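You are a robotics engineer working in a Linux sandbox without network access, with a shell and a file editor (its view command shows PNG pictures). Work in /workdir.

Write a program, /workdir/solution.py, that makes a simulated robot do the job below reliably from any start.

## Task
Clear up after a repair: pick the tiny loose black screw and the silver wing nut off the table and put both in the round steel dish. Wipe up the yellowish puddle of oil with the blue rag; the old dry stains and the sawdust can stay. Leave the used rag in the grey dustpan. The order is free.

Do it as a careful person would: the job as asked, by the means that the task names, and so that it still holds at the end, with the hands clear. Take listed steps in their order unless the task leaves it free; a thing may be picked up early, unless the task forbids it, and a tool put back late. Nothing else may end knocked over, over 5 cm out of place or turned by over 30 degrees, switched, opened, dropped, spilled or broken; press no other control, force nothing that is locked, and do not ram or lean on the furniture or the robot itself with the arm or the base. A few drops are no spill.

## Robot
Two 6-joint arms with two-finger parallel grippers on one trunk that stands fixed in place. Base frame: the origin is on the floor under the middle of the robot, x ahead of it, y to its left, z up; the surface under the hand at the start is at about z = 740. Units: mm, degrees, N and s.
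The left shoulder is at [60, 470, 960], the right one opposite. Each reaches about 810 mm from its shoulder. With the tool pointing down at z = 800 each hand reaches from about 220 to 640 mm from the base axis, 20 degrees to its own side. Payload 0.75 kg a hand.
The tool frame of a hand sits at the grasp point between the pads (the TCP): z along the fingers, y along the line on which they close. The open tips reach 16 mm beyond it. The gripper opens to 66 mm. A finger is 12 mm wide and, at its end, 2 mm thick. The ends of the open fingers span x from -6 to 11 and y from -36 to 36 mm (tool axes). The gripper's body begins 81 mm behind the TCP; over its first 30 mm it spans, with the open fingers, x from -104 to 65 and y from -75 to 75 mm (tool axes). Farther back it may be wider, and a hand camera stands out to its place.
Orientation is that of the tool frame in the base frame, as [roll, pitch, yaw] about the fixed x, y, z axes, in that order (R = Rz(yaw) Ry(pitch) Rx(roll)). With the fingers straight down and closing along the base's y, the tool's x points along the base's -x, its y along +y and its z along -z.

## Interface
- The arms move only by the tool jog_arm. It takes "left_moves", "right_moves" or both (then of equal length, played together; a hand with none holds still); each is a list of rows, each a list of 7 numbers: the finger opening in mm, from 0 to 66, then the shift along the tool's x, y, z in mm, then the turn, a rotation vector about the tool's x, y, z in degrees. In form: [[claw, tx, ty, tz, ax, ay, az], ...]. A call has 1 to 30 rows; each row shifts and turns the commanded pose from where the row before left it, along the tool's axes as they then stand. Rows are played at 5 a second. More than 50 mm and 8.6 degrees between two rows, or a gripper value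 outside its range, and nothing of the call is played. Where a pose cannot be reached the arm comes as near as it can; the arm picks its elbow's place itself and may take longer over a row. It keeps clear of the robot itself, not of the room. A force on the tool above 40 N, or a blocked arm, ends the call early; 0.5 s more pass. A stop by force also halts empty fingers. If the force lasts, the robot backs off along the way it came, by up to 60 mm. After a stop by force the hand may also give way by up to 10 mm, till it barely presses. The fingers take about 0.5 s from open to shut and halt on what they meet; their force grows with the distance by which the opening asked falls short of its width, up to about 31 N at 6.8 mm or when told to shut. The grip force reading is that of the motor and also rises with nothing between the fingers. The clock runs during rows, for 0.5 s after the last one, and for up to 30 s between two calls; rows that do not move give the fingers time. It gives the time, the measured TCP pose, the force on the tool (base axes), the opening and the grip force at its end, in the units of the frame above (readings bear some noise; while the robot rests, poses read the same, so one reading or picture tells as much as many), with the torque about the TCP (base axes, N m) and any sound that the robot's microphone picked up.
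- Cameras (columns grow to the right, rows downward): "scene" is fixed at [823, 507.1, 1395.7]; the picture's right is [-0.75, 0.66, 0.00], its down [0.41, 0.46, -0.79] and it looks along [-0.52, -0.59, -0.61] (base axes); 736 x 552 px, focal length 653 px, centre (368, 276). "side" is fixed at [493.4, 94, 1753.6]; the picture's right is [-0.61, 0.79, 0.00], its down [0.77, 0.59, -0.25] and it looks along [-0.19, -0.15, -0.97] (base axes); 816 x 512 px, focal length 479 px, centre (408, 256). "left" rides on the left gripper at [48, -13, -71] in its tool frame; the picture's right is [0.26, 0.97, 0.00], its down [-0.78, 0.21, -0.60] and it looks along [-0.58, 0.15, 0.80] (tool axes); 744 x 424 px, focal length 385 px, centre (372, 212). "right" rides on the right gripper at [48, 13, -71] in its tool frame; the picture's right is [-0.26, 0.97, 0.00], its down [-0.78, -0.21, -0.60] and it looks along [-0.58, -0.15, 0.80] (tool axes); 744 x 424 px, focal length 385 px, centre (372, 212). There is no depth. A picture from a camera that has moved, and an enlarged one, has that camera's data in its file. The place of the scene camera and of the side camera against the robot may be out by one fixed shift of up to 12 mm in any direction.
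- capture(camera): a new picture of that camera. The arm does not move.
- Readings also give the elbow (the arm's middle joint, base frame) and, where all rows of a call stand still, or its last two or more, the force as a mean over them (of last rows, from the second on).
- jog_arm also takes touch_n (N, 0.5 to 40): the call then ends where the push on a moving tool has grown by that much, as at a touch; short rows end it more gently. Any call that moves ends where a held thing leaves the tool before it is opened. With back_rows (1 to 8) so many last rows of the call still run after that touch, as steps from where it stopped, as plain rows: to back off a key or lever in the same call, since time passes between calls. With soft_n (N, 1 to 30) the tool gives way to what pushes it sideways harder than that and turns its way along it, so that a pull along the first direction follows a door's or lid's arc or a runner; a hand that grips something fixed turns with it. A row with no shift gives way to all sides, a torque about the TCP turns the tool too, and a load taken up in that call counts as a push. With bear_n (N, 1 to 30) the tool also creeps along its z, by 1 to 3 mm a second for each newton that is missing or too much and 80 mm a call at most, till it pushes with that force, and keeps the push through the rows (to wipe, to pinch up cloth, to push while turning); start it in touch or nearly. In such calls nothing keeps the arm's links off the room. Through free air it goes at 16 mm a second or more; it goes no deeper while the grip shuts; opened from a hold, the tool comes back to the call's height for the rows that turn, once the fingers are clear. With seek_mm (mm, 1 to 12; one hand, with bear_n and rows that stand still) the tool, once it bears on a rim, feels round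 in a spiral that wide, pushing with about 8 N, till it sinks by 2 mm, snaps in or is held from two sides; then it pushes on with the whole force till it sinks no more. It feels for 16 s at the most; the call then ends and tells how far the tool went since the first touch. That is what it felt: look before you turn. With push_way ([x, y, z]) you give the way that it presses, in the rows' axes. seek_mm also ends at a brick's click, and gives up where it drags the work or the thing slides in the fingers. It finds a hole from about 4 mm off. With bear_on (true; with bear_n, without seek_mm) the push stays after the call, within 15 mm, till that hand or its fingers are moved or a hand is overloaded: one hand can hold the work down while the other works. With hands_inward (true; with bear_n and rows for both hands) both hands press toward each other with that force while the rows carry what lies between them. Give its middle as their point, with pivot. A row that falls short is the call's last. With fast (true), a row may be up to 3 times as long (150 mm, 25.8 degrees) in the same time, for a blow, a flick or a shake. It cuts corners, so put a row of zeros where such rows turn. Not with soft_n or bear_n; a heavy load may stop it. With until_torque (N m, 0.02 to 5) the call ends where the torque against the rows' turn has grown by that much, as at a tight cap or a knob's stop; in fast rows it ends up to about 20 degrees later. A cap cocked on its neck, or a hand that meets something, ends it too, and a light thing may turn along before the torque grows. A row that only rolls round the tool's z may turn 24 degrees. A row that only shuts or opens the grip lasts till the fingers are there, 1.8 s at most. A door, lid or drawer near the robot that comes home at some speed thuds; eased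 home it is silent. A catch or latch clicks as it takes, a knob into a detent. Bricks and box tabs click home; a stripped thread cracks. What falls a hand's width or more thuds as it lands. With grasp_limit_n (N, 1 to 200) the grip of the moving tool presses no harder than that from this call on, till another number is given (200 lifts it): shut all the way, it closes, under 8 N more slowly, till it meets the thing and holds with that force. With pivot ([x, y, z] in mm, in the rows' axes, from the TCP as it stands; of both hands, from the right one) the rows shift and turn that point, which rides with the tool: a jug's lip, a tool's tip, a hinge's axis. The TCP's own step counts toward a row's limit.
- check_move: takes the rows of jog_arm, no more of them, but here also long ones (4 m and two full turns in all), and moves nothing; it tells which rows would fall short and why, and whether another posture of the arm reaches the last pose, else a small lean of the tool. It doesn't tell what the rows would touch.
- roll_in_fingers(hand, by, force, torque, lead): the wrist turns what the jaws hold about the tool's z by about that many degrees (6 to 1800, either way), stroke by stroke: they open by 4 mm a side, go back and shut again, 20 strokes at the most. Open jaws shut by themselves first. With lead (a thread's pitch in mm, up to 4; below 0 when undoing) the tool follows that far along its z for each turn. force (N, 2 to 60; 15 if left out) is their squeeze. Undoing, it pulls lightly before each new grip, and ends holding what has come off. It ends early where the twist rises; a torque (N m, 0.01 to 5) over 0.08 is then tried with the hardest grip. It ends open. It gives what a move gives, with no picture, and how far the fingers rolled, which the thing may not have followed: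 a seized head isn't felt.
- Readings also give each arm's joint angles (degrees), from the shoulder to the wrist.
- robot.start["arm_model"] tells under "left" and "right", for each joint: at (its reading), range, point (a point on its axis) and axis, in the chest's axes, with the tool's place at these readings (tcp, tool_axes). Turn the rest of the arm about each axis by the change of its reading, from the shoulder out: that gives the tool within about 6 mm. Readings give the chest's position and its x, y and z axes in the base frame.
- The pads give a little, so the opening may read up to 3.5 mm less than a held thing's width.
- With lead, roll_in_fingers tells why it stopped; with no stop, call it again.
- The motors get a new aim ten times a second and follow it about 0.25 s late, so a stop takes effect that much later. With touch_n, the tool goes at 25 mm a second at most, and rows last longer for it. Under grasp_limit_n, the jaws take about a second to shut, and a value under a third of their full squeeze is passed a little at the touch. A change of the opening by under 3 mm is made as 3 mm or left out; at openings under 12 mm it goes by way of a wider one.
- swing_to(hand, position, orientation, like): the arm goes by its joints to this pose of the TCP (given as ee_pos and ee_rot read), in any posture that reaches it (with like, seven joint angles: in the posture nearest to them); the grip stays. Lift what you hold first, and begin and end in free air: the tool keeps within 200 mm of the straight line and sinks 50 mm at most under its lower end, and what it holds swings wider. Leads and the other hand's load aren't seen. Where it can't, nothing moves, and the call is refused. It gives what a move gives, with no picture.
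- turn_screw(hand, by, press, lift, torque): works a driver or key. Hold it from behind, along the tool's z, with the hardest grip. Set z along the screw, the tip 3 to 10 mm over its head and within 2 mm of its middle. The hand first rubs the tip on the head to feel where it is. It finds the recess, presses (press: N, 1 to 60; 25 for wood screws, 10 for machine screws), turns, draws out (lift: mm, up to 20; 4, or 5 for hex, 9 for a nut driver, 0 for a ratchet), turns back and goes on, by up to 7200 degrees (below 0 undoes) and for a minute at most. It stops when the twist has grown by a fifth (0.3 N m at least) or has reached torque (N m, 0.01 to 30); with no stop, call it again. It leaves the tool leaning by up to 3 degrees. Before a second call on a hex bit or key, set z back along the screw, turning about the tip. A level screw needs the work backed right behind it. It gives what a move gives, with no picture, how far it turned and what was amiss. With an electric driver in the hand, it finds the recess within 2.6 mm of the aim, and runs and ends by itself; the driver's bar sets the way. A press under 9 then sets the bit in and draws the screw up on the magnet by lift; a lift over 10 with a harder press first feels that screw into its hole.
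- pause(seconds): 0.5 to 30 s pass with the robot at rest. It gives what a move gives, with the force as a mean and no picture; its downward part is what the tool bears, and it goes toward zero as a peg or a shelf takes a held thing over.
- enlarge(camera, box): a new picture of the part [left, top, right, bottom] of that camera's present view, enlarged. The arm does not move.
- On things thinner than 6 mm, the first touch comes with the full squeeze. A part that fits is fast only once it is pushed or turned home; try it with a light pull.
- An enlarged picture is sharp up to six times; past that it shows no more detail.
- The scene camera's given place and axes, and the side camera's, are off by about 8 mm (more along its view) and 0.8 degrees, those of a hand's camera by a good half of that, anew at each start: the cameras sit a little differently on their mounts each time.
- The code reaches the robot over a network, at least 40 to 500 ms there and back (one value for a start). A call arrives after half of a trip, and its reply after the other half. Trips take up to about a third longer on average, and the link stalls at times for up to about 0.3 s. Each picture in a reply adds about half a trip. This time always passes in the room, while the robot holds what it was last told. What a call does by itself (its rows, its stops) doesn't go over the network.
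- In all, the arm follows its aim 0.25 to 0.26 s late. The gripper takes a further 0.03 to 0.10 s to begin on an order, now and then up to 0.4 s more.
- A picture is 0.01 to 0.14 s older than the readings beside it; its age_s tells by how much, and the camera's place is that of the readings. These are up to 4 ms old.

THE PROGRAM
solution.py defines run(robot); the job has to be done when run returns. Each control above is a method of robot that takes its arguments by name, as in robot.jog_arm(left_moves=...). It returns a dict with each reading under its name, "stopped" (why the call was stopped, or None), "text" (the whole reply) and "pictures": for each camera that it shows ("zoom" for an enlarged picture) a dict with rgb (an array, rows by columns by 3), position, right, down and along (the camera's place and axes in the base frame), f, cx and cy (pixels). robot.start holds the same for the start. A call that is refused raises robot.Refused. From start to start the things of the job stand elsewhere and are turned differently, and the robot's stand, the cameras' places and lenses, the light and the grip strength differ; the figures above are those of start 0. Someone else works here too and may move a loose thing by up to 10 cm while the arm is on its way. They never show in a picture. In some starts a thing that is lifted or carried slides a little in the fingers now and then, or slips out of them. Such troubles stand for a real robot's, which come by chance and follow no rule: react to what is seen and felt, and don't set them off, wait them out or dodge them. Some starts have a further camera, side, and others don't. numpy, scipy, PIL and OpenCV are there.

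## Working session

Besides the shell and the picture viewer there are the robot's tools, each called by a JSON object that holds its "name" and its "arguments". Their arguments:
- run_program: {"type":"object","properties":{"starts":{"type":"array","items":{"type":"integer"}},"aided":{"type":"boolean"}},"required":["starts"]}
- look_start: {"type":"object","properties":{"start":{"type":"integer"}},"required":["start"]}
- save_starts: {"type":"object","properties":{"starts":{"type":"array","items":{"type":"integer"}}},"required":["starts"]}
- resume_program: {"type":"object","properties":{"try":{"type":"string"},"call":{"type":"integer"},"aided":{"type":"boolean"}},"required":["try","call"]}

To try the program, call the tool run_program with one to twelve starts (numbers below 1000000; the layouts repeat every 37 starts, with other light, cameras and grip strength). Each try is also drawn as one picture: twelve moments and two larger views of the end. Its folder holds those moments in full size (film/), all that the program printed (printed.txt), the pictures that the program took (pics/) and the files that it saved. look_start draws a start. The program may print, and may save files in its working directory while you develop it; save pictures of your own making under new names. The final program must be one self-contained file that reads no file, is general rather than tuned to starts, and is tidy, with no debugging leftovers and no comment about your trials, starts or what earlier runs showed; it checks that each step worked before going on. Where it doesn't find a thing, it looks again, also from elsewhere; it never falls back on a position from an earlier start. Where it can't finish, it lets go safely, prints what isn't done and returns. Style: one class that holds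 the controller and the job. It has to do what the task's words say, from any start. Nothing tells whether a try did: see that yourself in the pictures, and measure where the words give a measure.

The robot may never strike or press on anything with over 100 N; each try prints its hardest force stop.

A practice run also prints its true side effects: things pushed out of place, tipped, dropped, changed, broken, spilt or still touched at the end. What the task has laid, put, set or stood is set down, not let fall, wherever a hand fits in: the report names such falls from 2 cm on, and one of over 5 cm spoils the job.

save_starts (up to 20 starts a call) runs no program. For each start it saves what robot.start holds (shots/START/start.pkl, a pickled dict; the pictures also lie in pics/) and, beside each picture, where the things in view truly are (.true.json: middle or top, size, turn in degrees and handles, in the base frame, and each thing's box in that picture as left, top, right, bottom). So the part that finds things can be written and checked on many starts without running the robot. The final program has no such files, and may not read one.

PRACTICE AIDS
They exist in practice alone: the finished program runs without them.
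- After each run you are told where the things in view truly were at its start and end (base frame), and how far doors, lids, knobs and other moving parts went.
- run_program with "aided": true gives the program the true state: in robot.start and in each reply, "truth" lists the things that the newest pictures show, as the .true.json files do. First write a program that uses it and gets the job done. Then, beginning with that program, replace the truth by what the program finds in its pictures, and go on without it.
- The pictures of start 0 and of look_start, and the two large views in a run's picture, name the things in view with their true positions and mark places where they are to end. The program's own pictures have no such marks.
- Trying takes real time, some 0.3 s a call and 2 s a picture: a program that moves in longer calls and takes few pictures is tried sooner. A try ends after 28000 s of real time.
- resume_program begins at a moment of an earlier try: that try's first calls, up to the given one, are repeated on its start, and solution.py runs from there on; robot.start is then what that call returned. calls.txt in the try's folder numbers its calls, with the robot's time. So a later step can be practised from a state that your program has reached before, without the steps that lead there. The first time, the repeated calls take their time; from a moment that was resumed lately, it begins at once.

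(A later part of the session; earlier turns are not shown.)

```bash
cd /workdir; ls; ls dev; wc -l dev/core.py dev/devcls.py; cat dev/build.sh; sed -n 1,330p dev/core.py
```

```text
dev
pics
runs
shots
solution.py
start0
view
__pycache__
an1.py
an2.py
an3.py
an4.py
an5.py
an6.py
an7.py
an8.py
build.sh
core.py
core_v1.py
cov.py
ctl.py
devcls.py
ev1.py
ev2.py
feas.py
kin.py
m1.py
m2.py
m3.py
m4.py
mont.py
sh.py
show.py
t_lean.py
t_plank.py
t_survey.py
tail_collect.py
truth.py
 1095 dev/core.py
   76 dev/devcls.py
 1171 total
#!/bin/sh
cd /workdir; cat "$@" > solution.py
"""Clear up after a repair: screw and wing nut into the dish, oil wiped up, rag into the dustpan."""
from contextlib import suppress
from types import SimpleNamespace

import cv2
import numpy as np
from scipy import ndimage
from scipy.optimize import least_squares
from scipy.spatial.transform import Rotation

HANDS = ('left', 'right')
PARTS = ('wing nut', 'screw')
JOINTS = [0, 1, 3, 4, 5, 6]
UP = np.array([0.0, 0.0, 1.0])

# Robot, in mm and degrees.
TIP = 16.0
WRIST = 200.0
REACH, EASY_REACH = 584.0, 555.0
OPEN = 66.0
PLANK_FRONT, PLANK_TOP = 176.0, 838.0
# Hand stations: distance from the shoulder, its bearing toward the middle, height, lean and its bearing.
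PARK = (250, 0, 1080, 0, 0)
SURVEY = ((230, 20, 1080, -8, 20), (250, 45, 1100, -15, 45), (400, 58, 970, -5, 58), (500, 42, 960, 8, 42),
          (430, 55, 1000, 20, 10), (250, 0, 1080, 24, 58))
SEARCH = ((300, 0, 1050, -20, 0), (300, 60, 1000, -20, 60), (490, 62, 960, -15, 62), (430, 25, 1000, 10, 25))

# Bench, in mm.
TABLE = 740.0
BENCH = (170.0, -480.0, 790.0, 560.0)
FREE_TABLE = (280.0, -400.0, 521.0, 161.0)
DISH_FLOOR, DISH_RIM = TABLE + 14, TABLE + 42
CRUISE = TABLE + 215
# For each thing that is carried: the height of the hand on the way, and the opening that lets it go.
CARRY = {'wing nut': DISH_RIM + 28, 'screw': DISH_RIM + 28, 'rag': TABLE + 260}
RELEASE = {'wing nut': 24, 'screw': 20, 'rag': 50}


# Geometry

def turn(vector):
    return cv2.Rodrigues(np.radians(np.asarray(vector, float)))[0]


def turn_between(a, b):
    return Rotation.from_matrix(a.T @ b).as_rotvec(degrees=True)


def apart(a, b):
    return np.linalg.norm((a - b)[..., :2], axis=-1)


def at_height(point, z):
    return np.array([point[0], point[1], z], float)


def square(centre, half):
    return centre[0] - half, centre[1] - half, centre[0] + half, centre[1] + half


def lattice(centre, span, count):
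    axes = [c + np.linspace(-span, span, count) for c in centre]
    return np.stack(np.meshgrid(*axes, indexing='ij'), -1).reshape(-1, len(axes))


def plane_grid(box, step, z):
    x, y = np.meshgrid(np.arange(box[0], box[2], step), np.arange(box[1], box[3], step), indexing='ij')
    return np.dstack([x, y, np.full(x.shape, float(z))])


def ring(radius, z):
    angles = np.radians(np.arange(0, 360, 15))
    return np.c_[radius * np.cos(angles), radius * np.sin(angles), np.full(len(angles), z)]


def finger_points(gap, lengths):
    """Corners of both fingers at these distances behind their tips (tool frame)."""
    return np.array([[x * (5 + 0.21 * back), side * (gap / 2 + thick * (1.5 + 0.41 * back)), TIP - back]
                     for back in lengths for side in (-1, 1) for x in (-1, 1) for thick in (0, 1)])


def hand_points(hand, gap):
    """Points on the fingers, their rail, the camera and the housing (tool frame)."""
    side = 1 if hand == 'right' else -1
    return np.vstack([finger_points(gap, range(0, 80, 11)),
                      [[x, y, -81] for x in (-25, 0, 25) for y in np.linspace(-75, 75, 11)],
                      [[x, side * y, z] for x, z in ((40, -76), (57, -64), (66, -82)) for y in (1, 14, 27)],
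                      [[x, y, -81] for x in (-45, -65, -85, -104) for y in (-24, 0, 24)]])


def finger_edges(gap):
    """Points on the outline of the fingers as a hand camera sees it, each with a step to the outside."""
    inner = gap / 2 + 0.3
    edges = (([5.05, inner + 1.46, TIP], [9.7, inner + 10.5, -6], [0.7, 0.7, 0]),
             ([5.05, inner, TIP], [-5.05, inner, TIP], [0, -1, 0]),
             ([-5.05, inner, TIP], [-7.5, inner, -6], [-0.7, -0.7, 0]))
    points = np.vstack([np.linspace(a, b, 10)[1:-1] for a, b, _ in edges])
    outward = np.repeat([out for _, _, out in edges], 8, axis=0)
    return np.vstack([points, points * [1, -1, 1]]), np.vstack([outward, outward * [1, -1, 1]])


# Shapes of the rigid things: convex pieces for each way of lying. Fingers close along a part's y.

def lying(pieces, tip_over, middle):
    rotation = turn(tip_over)
    pieces = [(piece - middle * UP) @ rotation.T for piece in pieces]
    return [piece - min(p[:, 2].min() for p in pieces) * UP for piece in pieces]


def make_shapes():
    screw = [np.r_[ring(4.25, 10), ring(4.25, 15)], np.r_[ring(2.5, 0), ring(2.5, 10)]]
    blade = (ring(1, 0)[:, [0, 2, 1]] * [8.7, 0, 3.5]) @ turn([0, -46, 0]).T + [11.9, 0, 11.4]
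    wing = np.r_[blade + [0, 1.2, 0], blade - [0, 1.2, 0]]
    nut = [np.r_[ring(8.1, 0), ring(5.7, 7.7)], wing, wing * [-1, 1, 1]]
    dish = [ring(74, 41), np.r_[ring(74, 41), ring(62, 7)]]
    dustpan = [np.array(piece, float) for piece in (
        [(88, -120, 2), (133, -121, 0), (133, 121, 0), (88, 120, 2)],
        [(-85, -122, 51), (-85, 122, 51), (-85, 122, 0), (-85, -122, 0)],
        [(-85, -122, 51), (-10, -122, 42), (133, -122, 3), (-85, -122, 0)],
        [(-85, 122, 51), (-10, 122, 42), (133, 122, 3), (-85, 122, 0)],
        [(-85, -12, 38), (-206, -12, 52), (-206, 12, 52), (-85, 12, 38)])]

    def shape(size, step, dark, yaw_step, sure, *rests):
        lies = [[SimpleNamespace(pieces=pieces, yaw=yaw, round=not turns) for yaw in range(0, max(turns, 1), yaw_step)]
                for pieces, turns in rests]
        return SimpleNamespace(size=size, step=step, dark=dark, yaw_step=yaw_step, sure=sure, lies=lies)

    return {
        'screw': shape(16, 1.2, 2, 20, 0.48, (screw, 0), (lying(screw, [180, 0, 0], 11), 0),
                       (lying(screw, [0, 80, 0], 11), 360)),
        'wing nut': shape(30, 1.2, 0, 12, 0.34, (nut + [ring(5.7, 7.7), ring(3.85, 7.7)], 180),
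                          (lying(nut, [108, 0, 0], 4), 360)),
        'dish': shape(110, 3.5, 0, 1, 0.33, (dish, 0)),
        'dustpan': shape(240, 8.0, 1, 6, 0.3, (dustpan, 360)),
    }


SHAPES = make_shapes()


# Pictures

def project(view, points):
    d = (points - view.position) @ view.axes.T
    return np.where(d[..., 2:] > 10, view.f * d[..., :2] / np.maximum(d[..., 2:], 10) + view.centre, -1e4)


def on_plane(view, pixels, z):
    d = view.axes[2] + (pixels - view.centre) / view.f @ view.axes[:2]
    return view.position + d * (z - view.position[2]) / d[..., 2:]


def sample(image, pixels, outside=0.0):
    return cv2.remap(image, (pixels - 0.5).astype(np.float32), None, cv2.INTER_LINEAR, borderValue=(outside,) * 4)


def blur(image, sigma):
    return cv2.GaussianBlur(image, (0, 0), sigma)


def grain(view, grid):
    """The fine speckle of the bare table seen from above, and where it is bare."""
    shade = sample(view.shade, project(view, grid))
    smooth = blur(shade, 1.0)
    fine = smooth - blur(shade, 3.5)
    busy = (blur(np.abs(fine), 2) > 0.022) | (smooth < np.log(60))
    bare = cv2.dilate(busy.astype(np.uint8), np.ones((5, 5))) == 0
    return np.clip(fine, -0.03, 0.03) * bare, bare


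def match_grain(first, second, reach, half=20):
    """Pairs of grid cells that show the same patch of table, or None."""
    (a, bare_a), (b, bare_b) = first, second
    b = cv2.copyMakeBorder(b, reach, reach, reach, reach, cv2.BORDER_CONSTANT)
    pairs = []
    for i in range(half, a.shape[0] - half, half):
        for j in range(half, a.shape[1] - half, half):
            patch = np.s_[i - half:i + half, j - half:j + half]
            if bare_a[patch].mean() < 0.6 or bare_b[patch].mean() < 0.3:
                continue
            window = b[i - half:i + half + 2 * reach, j - half:j + half + 2 * reach]
            fit = cv2.matchTemplate(window, a[patch], cv2.TM_CCORR)
            u, v = np.unravel_index(fit.argmax(), fit.shape)
            if 0 < min(u, v) and max(u, v) < 2 * reach:
                du, dv = (0.5 * (low - high) / (low - 2 * top + high - 1e-12)
                          for low, top, high in (fit[u - 1:u + 2, v], fit[u, v - 1:v + 2]))
                pairs.append([i, j, i + u + du - reach, j + v + dv - reach])
    if len(pairs) < 8:
        return None
    pairs = np.array(pairs, float) - 0.5
    warp, good = cv2.estimateAffine2D(pairs[:, :2].copy(), pairs[:, 2:].copy(), ransacReprojThreshold=2.0)
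    if warp is None or good.sum() < 8 or np.abs(warp[:, :2] - np.eye(2)).max() > 0.2:
        return None
    return pairs[good.ravel() > 0].reshape(-1, 2, 2)


def edge_field(view, grid):
    """Edges seen from above as vectors no longer than 1: strong ones with their sense, all with doubled angle."""
    dx, dy = np.gradient(blur(sample(view.shade, project(view, grid), np.nan), 1.2))
    slope = np.nan_to_num(dx + 1j * dy)
    strength = np.abs(slope) + 1e-9
    sensed, doubled = slope / (strength + 0.12), slope ** 2 / strength / (strength + 0.025)
    return np.dstack([sensed.real, sensed.imag, doubled.real, doubled.imag]).astype(np.float32)


def outline(pieces, dark, eye, count=72):
    """Points on the pieces' outlines as cast from the eye on z = 0, their magnification, and the edges due there.

    The first dark pieces are black, so their edges have a sense and do not show where they overlap.
    """
    starts, ends = [], []
    for piece in pieces:
        scale = eye[2] / (eye[2] - piece[:, 2:])
        cast = np.c_[eye[:2] + (piece[:, :2] - eye[:2]) * scale, scale]
        hull = cv2.convexHull(cast[:, :2].astype(np.float32), returnPoints=False).ravel()
        starts.append(cast[hull])
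        ends.append(cast[np.append(hull[1:], hull[0])])
    firsts = np.cumsum([0] + [len(corners) for corners in starts])
    starts = np.vstack(starts)
    sides = np.vstack(ends) - starts
    lengths = np.hypot(sides[:, 0], sides[:, 1]) + 1e-9
    normals = np.c_[sides[:, 1], -sides[:, 0]] / lengths[:, None]
    black = np.arange(len(sides)) < firsts[dark]
    shares = lengths * np.where(black, 2.5, 1)
    run = np.cumsum(shares)
    along = (np.arange(count) + 0.5) * run[-1] / count
    i = np.searchsorted(run, along)
    points = starts[i] + sides[i] * (1 - (run[i] - along) / shares[i])[:, None]
    outside = np.maximum.reduceat(points[:, :2] @ normals.T - (starts[:, :2] * normals).sum(1), firsts[:-1], axis=1)
    shown = ~(black[i] & (outside[:, :dark] < -0.2).any(1))
    x, y = normals[i].T
    edges = np.c_[x, y, x * x - y * y, 2 * x * y] * np.where(black[i, None], [1, 1, 0, 0], [0, 0, 1, 1])
    return points[shown, :2], points[shown, 2:], edges[shown]


def best_fit(shape, views, centre, span, step, lies):
    """The place around centre, and the lie, at which the shape's outline meets most edges.

    Its merit counts all views; its score is that of the two best, as the others may not show it.
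    """
    cell = step * 0.75
    grid = plane_grid(square(centre, span * 1.2 + shape.size), cell, centre[2])
    shifts = lattice((0, 0), span, 2 * int(round(span / step)) + 1).astype(np.float32)
    scores = np.zeros((len(views), len(lies), len(shifts)), np.float32)
    for view, table in zip(views, scores):
        field = edge_field(view, grid)
        for row, lie in zip(table, lies if field.any() else ()):
            spin = turn([0, 0, lie.yaw])
            points, scale, edges = outline([piece @ spin.T for piece in lie.pieces], shape.dark, view.position - centre)
            cells = (((points + centre[:2] - grid[0, 0, :2]) / cell + 0.5).astype(np.float32)[:, ::-1]
                     + shifts[:, None, ::-1] * (scale / cell).astype(np.float32))
            row[:] = sample(field, cells).reshape(len(shifts), -1) @ edges.ravel().astype(np.float32) / len(points)
    total = (np.maximum(scores, 0) ** 2).sum(0)
    i, j = np.unravel_index(total.argmax(), total.shape)
    return SimpleNamespace(**vars(lies[i]), position=centre + np.append(shifts[j], 0), merit=total[i, j],
                           axis=None if lies[i].round else turn([0, 0, lies[i].yaw])[:, 0],
                           score=np.sort(scores[:, i, j])[-2:].mean())


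def refine(shape, views, fit, *finenesses):
    for fineness in finenesses:
        offsets = [0] if fit.round else np.arange(-3, 4) * shape.yaw_step / (2 * fineness)
        lies = [SimpleNamespace(pieces=fit.pieces, yaw=fit.yaw + offset, round=fit.round) for offset in offsets]
        fit = best_fit(shape, views, fit.position, 3 * shape.step / fineness, shape.step / fineness, lies)
    return fit


def ranked(fits):
    return sorted(fits, key=lambda fit: -fit.merit)


def fit_shape(name, views, seeds, span):
    """The best few matches of a rigid thing within span of the seeds."""
    shape = SHAPES[name]
    fits = ranked(best_fit(shape, views, seed, span, shape.step, sum(shape.lies, [])) for seed in seeds)
    return ranked(refine(shape, views, fit, *((2, 4) if name == 'dustpan' else (2,))) for fit in fits[:4])


def examine(name, views, place, span, like=None):
    """The best match of a part near a place, lying like an earlier match if one is given.

    Each enlarged view judges it in fine detail, with a little play for the view's own error.
    """
    shape, fits = SHAPES[name], []
    for lies in shape.lies:
        if like is None or like.pieces is lies[0].pieces:
            fit = refine(shape, views, best_fit(shape, views, place, span, shape.step, lies), 2)
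            scores = np.sort([max(refine(shape, [view], fit, 2, 4).score, 0) for view in views])
            fit.merit, fit.score = np.sum(scores ** 2), scores[-2:].mean()
            fits.append(fit)
    return ranked(fits)[0]


def specks(views, grid, black):
    """How much each grid cell looks like a small thing: a dark spot, or a knot of edges running in all directions."""
    total = np.zeros(grid.shape[:2])
    for view in views:
        field = edge_field(view, grid)
        if black:
            smooth = blur(field, 2)
            total += np.clip(np.gradient(smooth[..., 0], axis=0) + np.gradient(smooth[..., 1], axis=1), 0, 1) ** 2
        else:
            field = field[..., 2:]
            total += (blur(np.linalg.norm(field, axis=2), 4) - np.linalg.norm(blur(field, 4), axis=2)) ** 2
    return total * (total == ndimage.maximum_filter(total, 13))


def colour_maps(views, grid):
    """How blue and how oil-yellow each grid cell is, averaged over the views that show it, and whether any does."""
    blue, oil, lit, clear = np.zeros((4, *grid.shape[:2]))
    for view in views:
        rgb = sample(blur(view.rgb, 1.0), project(view, grid))
        red, green, cold = np.moveaxis(np.log(rgb + 3) - view.white, 2, 0)
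        bluish = cold - red > 0.35
        shown = (green > -1.1) | (bluish & (green > -2.2))
        table = cv2.erode((shown & ~bluish).astype(np.uint8), np.ones((3, 3))) > 0
        lit += shown
        clear += table
        blue += shown & bluish & (cold > green + 0.15)
        oil += table * (red - green > -0.15) * np.clip(green - cold - 1.5 * np.maximum(red - green, 0), 0, 0.4)
    return blue / np.maximum(lit, 1), oil / np.maximum(clear, 1), clear > 0


def largest(mask):
    labels, count = ndimage.label(ndimage.binary_opening(mask))
    return labels == 1 + np.bincount(labels.ravel())[1:].argmax() if count else labels > 0


def strokes(points, spacing=13.0):
    """A zigzag that sweeps the patch covered by these points."""
```

```bash
cd /workdir; sed -n 330,720p dev/core.py
```

```text
    """A zigzag that sweeps the patch covered by these points."""
    middle = points.mean(0)
    axes = np.linalg.svd((points - middle)[:, :2], full_matrices=False)[2]
    along, across = ((points - middle)[:, :2] @ axes.T).T
    lanes = int(np.ptp(across) / spacing) + 1
    path = []
    for lane, offset in enumerate(across.min() + (np.arange(lanes) + 0.5) * np.ptp(across) / lanes):
        near = along[np.abs(across - offset) <= np.abs(across - offset).min() + spacing / 2]
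        ends = [near.min() - 4, near.max() + 4][::1 if lane % 2 else -1]
        path += [middle + np.append(axes.T @ [end, offset], 0) for end in ends]


class Cleanup:
    """Drives both arms and all cameras, and does the job with them."""

    def __init__(self, robot):
        self.robot = robot
        self.state = robot.start
        self.fixed = [name for name in robot.start['pictures'] if name not in HANDS]
        self.chain = {}
        for hand in HANDS:
            model, chest = robot.start['arm_model'][hand], np.array(robot.start['chest position'], float)
            axes, points = np.array(model['axis'])[JOINTS], np.array(model['point'])[JOINTS] + chest
            self.chain[hand] = SimpleNamespace(
                zero=np.array(model['at'])[JOINTS], limits=np.array(model['range'])[JOINTS],
                axes=axes / np.linalg.norm(axes, axis=1, keepdims=True), points=points, shoulder=points[1],
                tcp=np.array(model['tcp']) + chest,
                tool=Rotation.from_matrix(np.array(model['tool_axes']).T).as_matrix())
        # A hand's errors: joint offsets, shift of the arm, turn of its camera. A fixed camera's: turn, shift.
        self.error = {name: np.zeros(12 if name in HANDS else 6) for name in (*HANDS, *self.fixed)}
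        self.mount = {hand: np.zeros(3) for hand in HANDS}
        self.white = {name: np.full(3, np.log(170)) for name in self.error}
        self.gap = dict.fromkeys(HANDS, OPEN)
        self.reach = dict.fromkeys(HANDS, REACH)
        self.way = {hand: np.zeros(6) for hand in HANDS}
        self.trim = {hand: np.zeros((2, 6)) for hand in HANDS}
        self.command = {}
        self.busy = None
        self.things = {}
        self.misses = dict.fromkeys((*PARTS, 'rag'), 0)
        self.puddle = None
        self.oil = None

    # Kinematics

    def forward(self, hand, joints):
        chain = self.chain[hand]
        rotation, shift, axes, points = np.eye(3), np.zeros(3), [], []
        for axis, point, angle in zip(chain.axes, chain.points, joints - chain.zero):
            axes.append(rotation @ axis)
            points.append(rotation @ point + shift)
            step = turn(axis * angle)
            shift = shift + rotation @ (point - step @ point)
            rotation = rotation @ step
        position = rotation @ chain.tcp + shift
        jacobian = np.hstack([np.radians(np.cross(axes, position - np.array(points))), axes]).T
        return position, rotation @ chain.tool, jacobian

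    def inverse(self, hand, position, rotation, joints):
        for _ in range(40):
            p, r, jacobian = self.forward(hand, joints)
            miss = np.r_[position - p, r @ turn_between(r, rotation)]
            if np.abs(miss).max() < 0.002:
                break
            step = np.linalg.solve(jacobian.T @ jacobian + 1e-4 * np.eye(6), jacobian.T @ miss)
            joints = joints + step / max(1, np.abs(step).max() / 15)
        return joints

    def joints(self, hand):
        rotation = Rotation.from_euler('xyz', self.state[hand + '_ee_rot'], degrees=True).as_matrix()
        return self.inverse(hand, np.array(self.state[hand + '_ee_pos'], float), rotation,
                            np.array(self.state[hand + '_joint angles'], float)[JOINTS])

    def pose(self, hand, joints=None):
        """Where the tool really is at these joint readings."""
        error = self.error[hand]
        position, rotation, _ = self.forward(hand, (self.joints(hand) if joints is None else joints) + error[:6])
        return position + error[6:9], rotation

    def joints_for(self, hand, position, rotation, joints):
        """The joint readings that put the tool there, or as far out toward there as the arm reaches."""
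        error = self.error[hand]
        position = position - error[6:9]
        wrist = position - WRIST * rotation[:, 2] - self.chain[hand].shoulder
        excess = 1 - np.sqrt(self.reach[hand] ** 2 - wrist[2] ** 2) / np.linalg.norm(wrist[:2])
        position = position - max(excess, 0) * at_height(wrist, 0)
        return self.inverse(hand, position, rotation, joints + error[:6]) - error[:6]

    def within_limits(self, hand, joints, margin):
        low, high = self.chain[hand].limits.T
        return np.all((joints > low + margin) & (joints < high - margin))

    @staticmethod
    def facing(direction, lean):
        """Fingers down and leaning toward a direction, with the camera looking that way too."""
        bearing = np.degrees(np.arctan2(direction[1], direction[0]))
        return turn([0, 0, bearing]) @ turn([0, -lean, 0]) @ np.diag([-1.0, 1.0, -1.0])

    def station(self, hand, radius, bearing, height, lean, heading):
        outward, ahead = (turn([0, 0, angle if hand == 'right' else -angle])[:, 0] for angle in (bearing, heading))
        return at_height(self.chain[hand].shoulder + radius * outward, height), self.facing(ahead, lean)

    # Planning

    def clearance(self, points, besides=None):
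        """Distance of points from the robot's plank and from the rigid things on the table."""
        z = points[..., 2]
        gaps = [np.maximum(points[..., 0] - PLANK_FRONT, np.maximum(z - PLANK_TOP, TABLE + 22 - z))]
        for name, thing in self.things.items():
            if name == 'dish':
                wall = np.interp(z, [DISH_FLOOR, DISH_RIM], [60, 72])
                gaps.append(np.maximum(np.abs(apart(points, thing.position) - wall) - 4, z - DISH_RIM))
            elif name == 'dustpan':
                x, y, h = np.moveaxis((points - thing.position) @ turn([0, 0, thing.yaw]), -1, 0)
                gaps += [np.max([np.abs(x + 82) - 9, np.abs(y) - 125, h - 53], 0),
                         np.max([np.abs(x - 24) - 110, np.abs(np.abs(y) - 122) - 5, h - np.minimum(53, 45 - 0.3 * x)], 0),
                         np.max([np.abs(x + 147) - 63, np.abs(y) - 14, h - 64], 0)]
            elif name in PARTS and name != besides:
                gaps.append(np.maximum(apart(points, thing.position) - SHAPES[name].size / 2, z - thing.position[2] - 20))
        return np.min(gaps, 0)

    def plan(self, hand, spots, gap, name=None, axis=None):
        """The easiest clear attitude that puts the fingertips on all these spots, closing across axis, or None."""
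        spots, chain = np.atleast_2d(spots), self.chain[hand]
        outward = at_height(spots.mean(0) - chain.shoulder, 0)
        leans = [(0, 0)] + [(lean, side) for lean in range(3, 46, 3) for side in range(0, 360, 15)]
        lean, side, roll = np.array([(*leaning, roll) for leaning in leans for roll in range(-80, 81, 10)], float).T
        hinges = np.c_[np.sin(np.radians(side)), np.cos(np.radians(side)), 0 * side] * lean[:, None]
        rotations = (self.facing(outward, 0) @ Rotation.from_rotvec(-hinges, degrees=True).as_matrix()
                     @ Rotation.from_rotvec(roll[:, None] * UP, degrees=True).as_matrix())
        rise = -(rotations[:, 2] @ finger_points(gap, [0]).T).min(1)
        offsets = rise[:, None] * UP - TIP * rotations[:, :, 2] * [1, 1, 0] * 0.7
        wrists = spots[:, None] + offsets - WRIST * rotations[:, :, 2] - self.error[hand][6:9]
        stretch = np.linalg.norm(wrists - chain.shoulder, axis=2).max(0)
        uneven = np.abs(rotations[:, 2, 1])
        askew = 0 * lean if axis is None else np.abs(rotations[:, :, 1] @ axis)
        cost = lean / 12 + np.abs(roll) / 120 + 6 * uneven + 8 * askew ** 2 + np.maximum(stretch - EASY_REACH, 0) / 30
        order = np.flatnonzero((stretch < self.reach[hand]) & (uneven * gap < 3.5) & (askew < 0.6))
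        body = offsets[order, None] + hand_points(hand, gap) @ rotations[order].transpose(0, 2, 1)
        room = np.min([self.clearance(spot + body, name).min(1) for spot in spots], 0)
        order, cost = order[room > 1], (cost[order] + np.maximum(14 - room, 0) ** 2 / 25)[room > 1]
        mirror = np.sign(chain.axes[0, 2])
        for cost, i in sorted(zip(cost, order))[:20]:
            guess = np.array([mirror * np.degrees(np.arctan2(outward[1], outward[0])), 20, 90, 0, 70, mirror * roll[i]])
            if self.within_limits(hand, self.joints_for(hand, spots.mean(0) + offsets[i], rotations[i], guess), 5):
                return SimpleNamespace(hand=hand, rotation=rotations[i], offset=offsets[i], cost=cost,
                                       position=spots[0] + offsets[i])
        return None

    @staticmethod
    def cheapest(plans):
        return min((plan for plan in plans if plan), key=lambda plan: plan.cost, default=None)

    def easiest(self, grasps, next_step):
        """The best of these grasps, favouring a hand that can also do the next step."""
        return min(filter(None, grasps), key=lambda grasp: grasp.cost + (0 if next_step(grasp.hand) else 2.5),
                   default=None)

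    def plan_in_dish(self, hand, name):
        centre = at_height(self.things['dish'].position, DISH_FLOOR)
        toward = self.facing(self.chain[hand].shoulder - centre, 0)
        spots = [centre - radius * (turn([0, 0, angle]) @ toward[:, 0])
                 for radius, angle in ((24, 90), (24, -90), (32, 42), (32, -42), (28, 135), (28, -135))]
        return self.cheapest(self.plan(hand, spot, RELEASE[name], name) for spot in spots)

    def plan_on_table(self, hand, name, shared):
        """A free place on the table to leave a thing at: a near one, or one that both hands reach."""
        spots = plane_grid(FREE_TABLE, 20, TABLE).reshape(-1, 3)
        free = np.minimum(self.footing(spots, name), spots[:, 0] - PLANK_FRONT - 30)
        if name in PARTS and self.oil is not None and len(self.oil):
            free = np.minimum(free, apart(spots[:, None], self.oil).min(1) + 15)
        marks = [self.chain[h].shoulder for h in HANDS] if shared else [self.pose(hand)[0]]
        distance = np.max([apart(spots, mark) for mark in marks], 0)
        for spot in spots[np.argsort(distance - 4 * np.minimum(free, 90 if name == 'rag' else 60))[:12]]:
            plans = {h: self.plan(h, spot, RELEASE[name], name) for h in (HANDS if shared else [hand])}
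            if all(plans.values()):
                return plans[hand]
        return None

    def footing(self, points, besides=None):
        """Distance along the table from the dish, the dustpan and the parts; below zero inside them."""
        gaps = [np.full(points.shape[:-1], np.inf)]
        for name, thing in self.things.items():
            if name == 'dish':
                gaps.append(apart(points, thing.position) - 75)
            elif name == 'dustpan':
                x, y, _ = np.moveaxis((points - thing.position) @ turn([0, 0, thing.yaw]), -1, 0)
                gaps += [np.maximum(np.abs(x - 24) - 110, np.abs(y) - 123), np.maximum(np.abs(x + 147) - 63, np.abs(y) - 13)]
            elif name in PARTS and name != besides:
                gaps.append(apart(points, thing.position) - SHAPES[name].size / 2)
        return np.min(gaps, 0)

    def support(self, point):
        """Height of what lies under a point."""
        if 'dish' in self.things and apart(point, self.things['dish'].position) < 66:
            return DISH_FLOOR
        return TABLE + (4 if self.in_dustpan(point) else 0)

    def in_dustpan(self, points):
        if 'dustpan' not in self.things:
            return False
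        pan = self.things['dustpan']
        x, y, _ = np.moveaxis((points - pan.position) @ turn([0, 0, pan.yaw]), -1, 0)
        return (np.abs(x - 24) < 110) & (np.abs(y) < 123)

    # Motion

    def aim(self, hand, joints):
        """The pose to command for these joint readings: it leads them by their sag and friction."""
        position, rotation, _ = self.forward(hand, joints)
        lever = apart(position - WRIST * rotation[:, 2], self.chain[hand].shoulder) / 1000
        lead = self.trim[hand] + [[-0.17, -0.11 - 5.11 * lever, -0.68, -0.17, -0.29, -0.18],
                                  [0.17, 0.57 - 1.67 * lever, 0.06, 0.17, 0.2, 0.18]]
        return self.forward(hand, joints + lead.mean(0) + self.way[hand] * (lead[1] - lead[0]) / 2)[:2]

    def synchronise(self, hand):
        """Rows are steps from the commanded pose, so make that pose a known one."""
        self.way[hand] = np.zeros(6)
        position, rotation = self.command[hand] = self.aim(hand, self.joints(hand))
        with suppress(self.robot.Refused):
            self.state = self.robot.swing_to(
                hand=hand, position=position.tolist(), like=list(self.state[hand + '_joint angles']),
                orientation=Rotation.from_matrix(rotation).as_euler('xyz', degrees=True).tolist())

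    def jog(self, hand, rows):
        """Play these rows. Tells whether they all ran."""
        for first in range(0, len(rows), 30):
            self.state = self.robot.jog_arm(**{hand + '_moves': np.array(rows[first:first + 30], float).tolist()})
            if self.state['stopped']:
                position, rotation = self.pose(hand)
                stretch = np.linalg.norm(position - WRIST * rotation[:, 2] - self.chain[hand].shoulder)
                if 'force' in self.state['stopped'] and stretch > EASY_REACH:
                    # In a nearly straight arm the joints' friction reads as a large force.
                    self.reach[hand] = min(self.reach[hand], stretch) - 4
                self.synchronise(hand)
                return False
        return True

    def move(self, hand, *poses, step=35.0, free=True):
        """Go through these poses in straight lines. Tells whether the hand got there."""
        path = [self.joints(hand)]
        origin, facing = self.pose(hand, path[0])
        for position, rotation in poses:
            swivel = turn_between(facing, rotation)
            count = int(max(np.linalg.norm(position - origin) / step, np.linalg.norm(swivel) / 6.5)) + 1
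            for share in np.arange(1, count + 1) / count:
                path.append(self.joints_for(hand, origin + (position - origin) * share,
                                            facing @ turn(swivel * share), path[-1]))
            origin, facing = position, rotation
        if not self.within_limits(hand, np.array(path[1:]), 1):
            return False
        rows = []
        for before, joints in zip(path, path[1:]):
            self.way[hand] = np.clip(self.way[hand] + (joints - before) / 0.08, -1, 1)
            (p0, r0), (p1, r1) = self.command[hand], self.aim(hand, joints)
            spin = turn_between(r0, r1)
            parts = int(max(np.linalg.norm(p1 - p0) / 48, np.linalg.norm(spin) / 8.3)) + 1
            rows += [[self.gap[hand], *((p1 - p0) @ r0 @ turn(spin * i / parts) / parts), *(spin / parts)]
                     for i in range(parts)]
            self.command[hand] = p1, r1
        if not self.jog(hand, rows):
            return False
        if np.linalg.norm(self.pose(hand)[0] - self.pose(hand, path[-1])[0]) > (12 if free else 25):
            self.synchronise(hand)
            return False
        if free:
            lag = np.clip(path[-1] - self.joints(hand), -0.5, 0.5) * [self.way[hand] == -1, self.way[hand] == 1]
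            self.trim[hand] = np.clip(self.trim[hand] + 0.6 * lag, -1, 1)
        return True

    def travel(self, hand, position, rotation, lowest, step=35.0):
        """Go up, across at the lowest clear height from lowest on, and down. The hand turns along with the arm."""
        origin, facing = self.pose(hand)
        shares = np.linspace(0, 1, 31)
        places = origin + (position - origin) * shares[:, None]
        frames = [self.facing(place - self.chain[hand].shoulder, 0) for place in places]
        own = frames[0].T @ facing
        swivel = turn_between(own, frames[-1].T @ rotation)
        rotations = [frame @ own @ turn(swivel * share) for frame, share in zip(frames, shares)]
        swept = places[:, None] * [1, 1, 0] + hand_points(hand, self.gap[hand]) @ np.transpose(rotations, (0, 2, 1))
        height = lowest
        while height < CRUISE and self.clearance(swept + height * UP).min() < 10:
            height += 4
        across = [(at_height(places[i], max(height, places[i, 2])), rotations[i]) for i in (0, 10, 20, 30)]
        return (self.move(hand, *across, step=step)
                and (position[2] >= height or self.move(hand, (position, rotation), step=step)))

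    def touch_down(self, hand, place, depth, push):
        """From a little above a place, sink in short steps, to depth below it at most, till the hand pushes on something.

        Returns the position that was last aimed at, or None if the hand was stopped.
        """
        free_force = np.clip(self.state[hand + '_contact_force'][2], 4, 7)
        for height in np.arange(4, -depth - 1, -2):
            if not self.move(hand, (place.position + height * UP, place.rotation), free=False):
                return None
            if self.state[hand + '_contact_force'][2] > free_force + push:
                break
        return place.position + height * UP

    def grip(self, hand, gap):
        self.gap[hand] = float(gap)
        for _ in range(2):
            if self.jog(hand, [[gap, 0, 0, 0, 0, 0, 0]] * 2):
                break

    def holds(self, hand):
        return self.gap[hand] == 0 and self.state[hand + '_finger_gap'] > 0.5

    def park(self, hand):
        """Take an empty hand up and out of the way."""
        for _ in range(3):
            position, rotation = self.pose(hand)
            if position[2] < CRUISE - 60:
                self.move(hand, (position + 45 * UP, rotation), step=12)
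            self.gap[hand] = OPEN
            if self.travel(hand, *self.station(hand, *PARK), CRUISE):
                break
        self.synchronise(hand)
        self.busy = None

    # Cameras

    def look(self, camera, box=None):
        if box is None:
            picture = self.robot.capture(camera=camera)['pictures'][camera]
        else:
            picture = self.robot.enlarge(camera=camera, box=[float(v) for v in box])['pictures']['zoom']
        rgb = np.asarray(picture['rgb'], np.float32)
        view = SimpleNamespace(
            camera=camera, rgb=rgb, shade=np.log(cv2.cvtColor(rgb, cv2.COLOR_RGB2GRAY) + 3), white=self.white[camera],
            f=picture['f'], centre=np.array([picture['cx'], picture['cy']], float),
            given=(np.array(picture['position'], float), np.array([picture[k] for k in ('right', 'down', 'along')], float)))
        if camera in HANDS:
            view.joints = self.joints(camera)
            view.read = self.forward(camera, view.joints)[:2]
        return self.correct(view)

    def correct(self, view):
        """Give a view the camera's real place and axes."""
        (position, axes), error = view.given, self.error[view.camera]
        if view.camera in HANDS:
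            (p0, r0), (p1, r1) = view.read, self.pose(view.camera, view.joints)
            r2 = r1 @ turn(error[9:])
            view.position = p1 + TIP * r1[:, 2] + r2 @ ((position - p0) @ r0 + self.mount[view.camera] - TIP * UP)
            view.axes = axes @ r0 @ r2.T
        else:
            view.position, view.axes = position + error[3:], axes @ turn(error[:3]).T
        return view

    def zoom(self, camera, point, radius):
        """A list with an enlarged view of the surroundings of a point, or an empty one if they are out of sight."""
        whole = self.overview[camera]
        if camera in HANDS:
            whole = self.correct(SimpleNamespace(**{**vars(whole), 'joints': self.joints(camera)}))
        corners = project(whole, point + np.r_[ring(radius, 0), ring(radius / 2, radius / 2)])
        low, high = np.clip([corners.min(0) - 10, corners.max(0) + 10], 0, whole.shade.shape[::-1])
        return [self.look(camera, [*low, *high])] if np.all(high - low > 20) else []

    def observe(self, point, radius):
        """Fresh views of the surroundings of a point, from the fixed cameras and from the idle hands."""
        idle = [hand for hand in HANDS if hand != self.busy]
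        for hand in idle:
            position = self.station(hand, *PARK)[0]
            ahead = point - position
            heading = turn([0, 0, np.clip(np.degrees(np.arctan2(ahead[1], ahead[0])), -75, 75)])[:, 0]
            upright = self.facing(heading, 0)
            sight = upright @ turn([0, -24, 0])[:, 2]
            rotation = Rotation.align_vectors([ahead + 40 * heading - 70 * UP], [sight])[0].as_matrix() @ upright
            if np.linalg.norm(turn_between(self.pose(hand)[1], rotation)) > 4:
                self.move(hand, (position, rotation))
        return [view for camera in (*self.fixed, *idle) for view in self.zoom(camera, point, radius)]

    def tour(self, stations):
        """Views from the fixed cameras and from both hands at these stations."""
        views = [self.look(camera) for camera in self.fixed]
        for hand in HANDS:
            for station in stations:
                self.move(hand, self.station(hand, *station))
                views.append(self.look(hand))
            self.park(hand)
        return views

    def calibrate_mount(self, hand, views):
        """Find how the hand's camera sits against the fingers, from their outline."""
        view, shade = views[-1], np.max([v.shade for v in views], axis=0)
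        points, outward = finger_edges(self.state[hand + '_finger_gap'])
        position, rotation = self.pose(hand, view.joints)
        shift = np.zeros(3)
        for span in (12, 5, 2, 0.8, 0.3):
```

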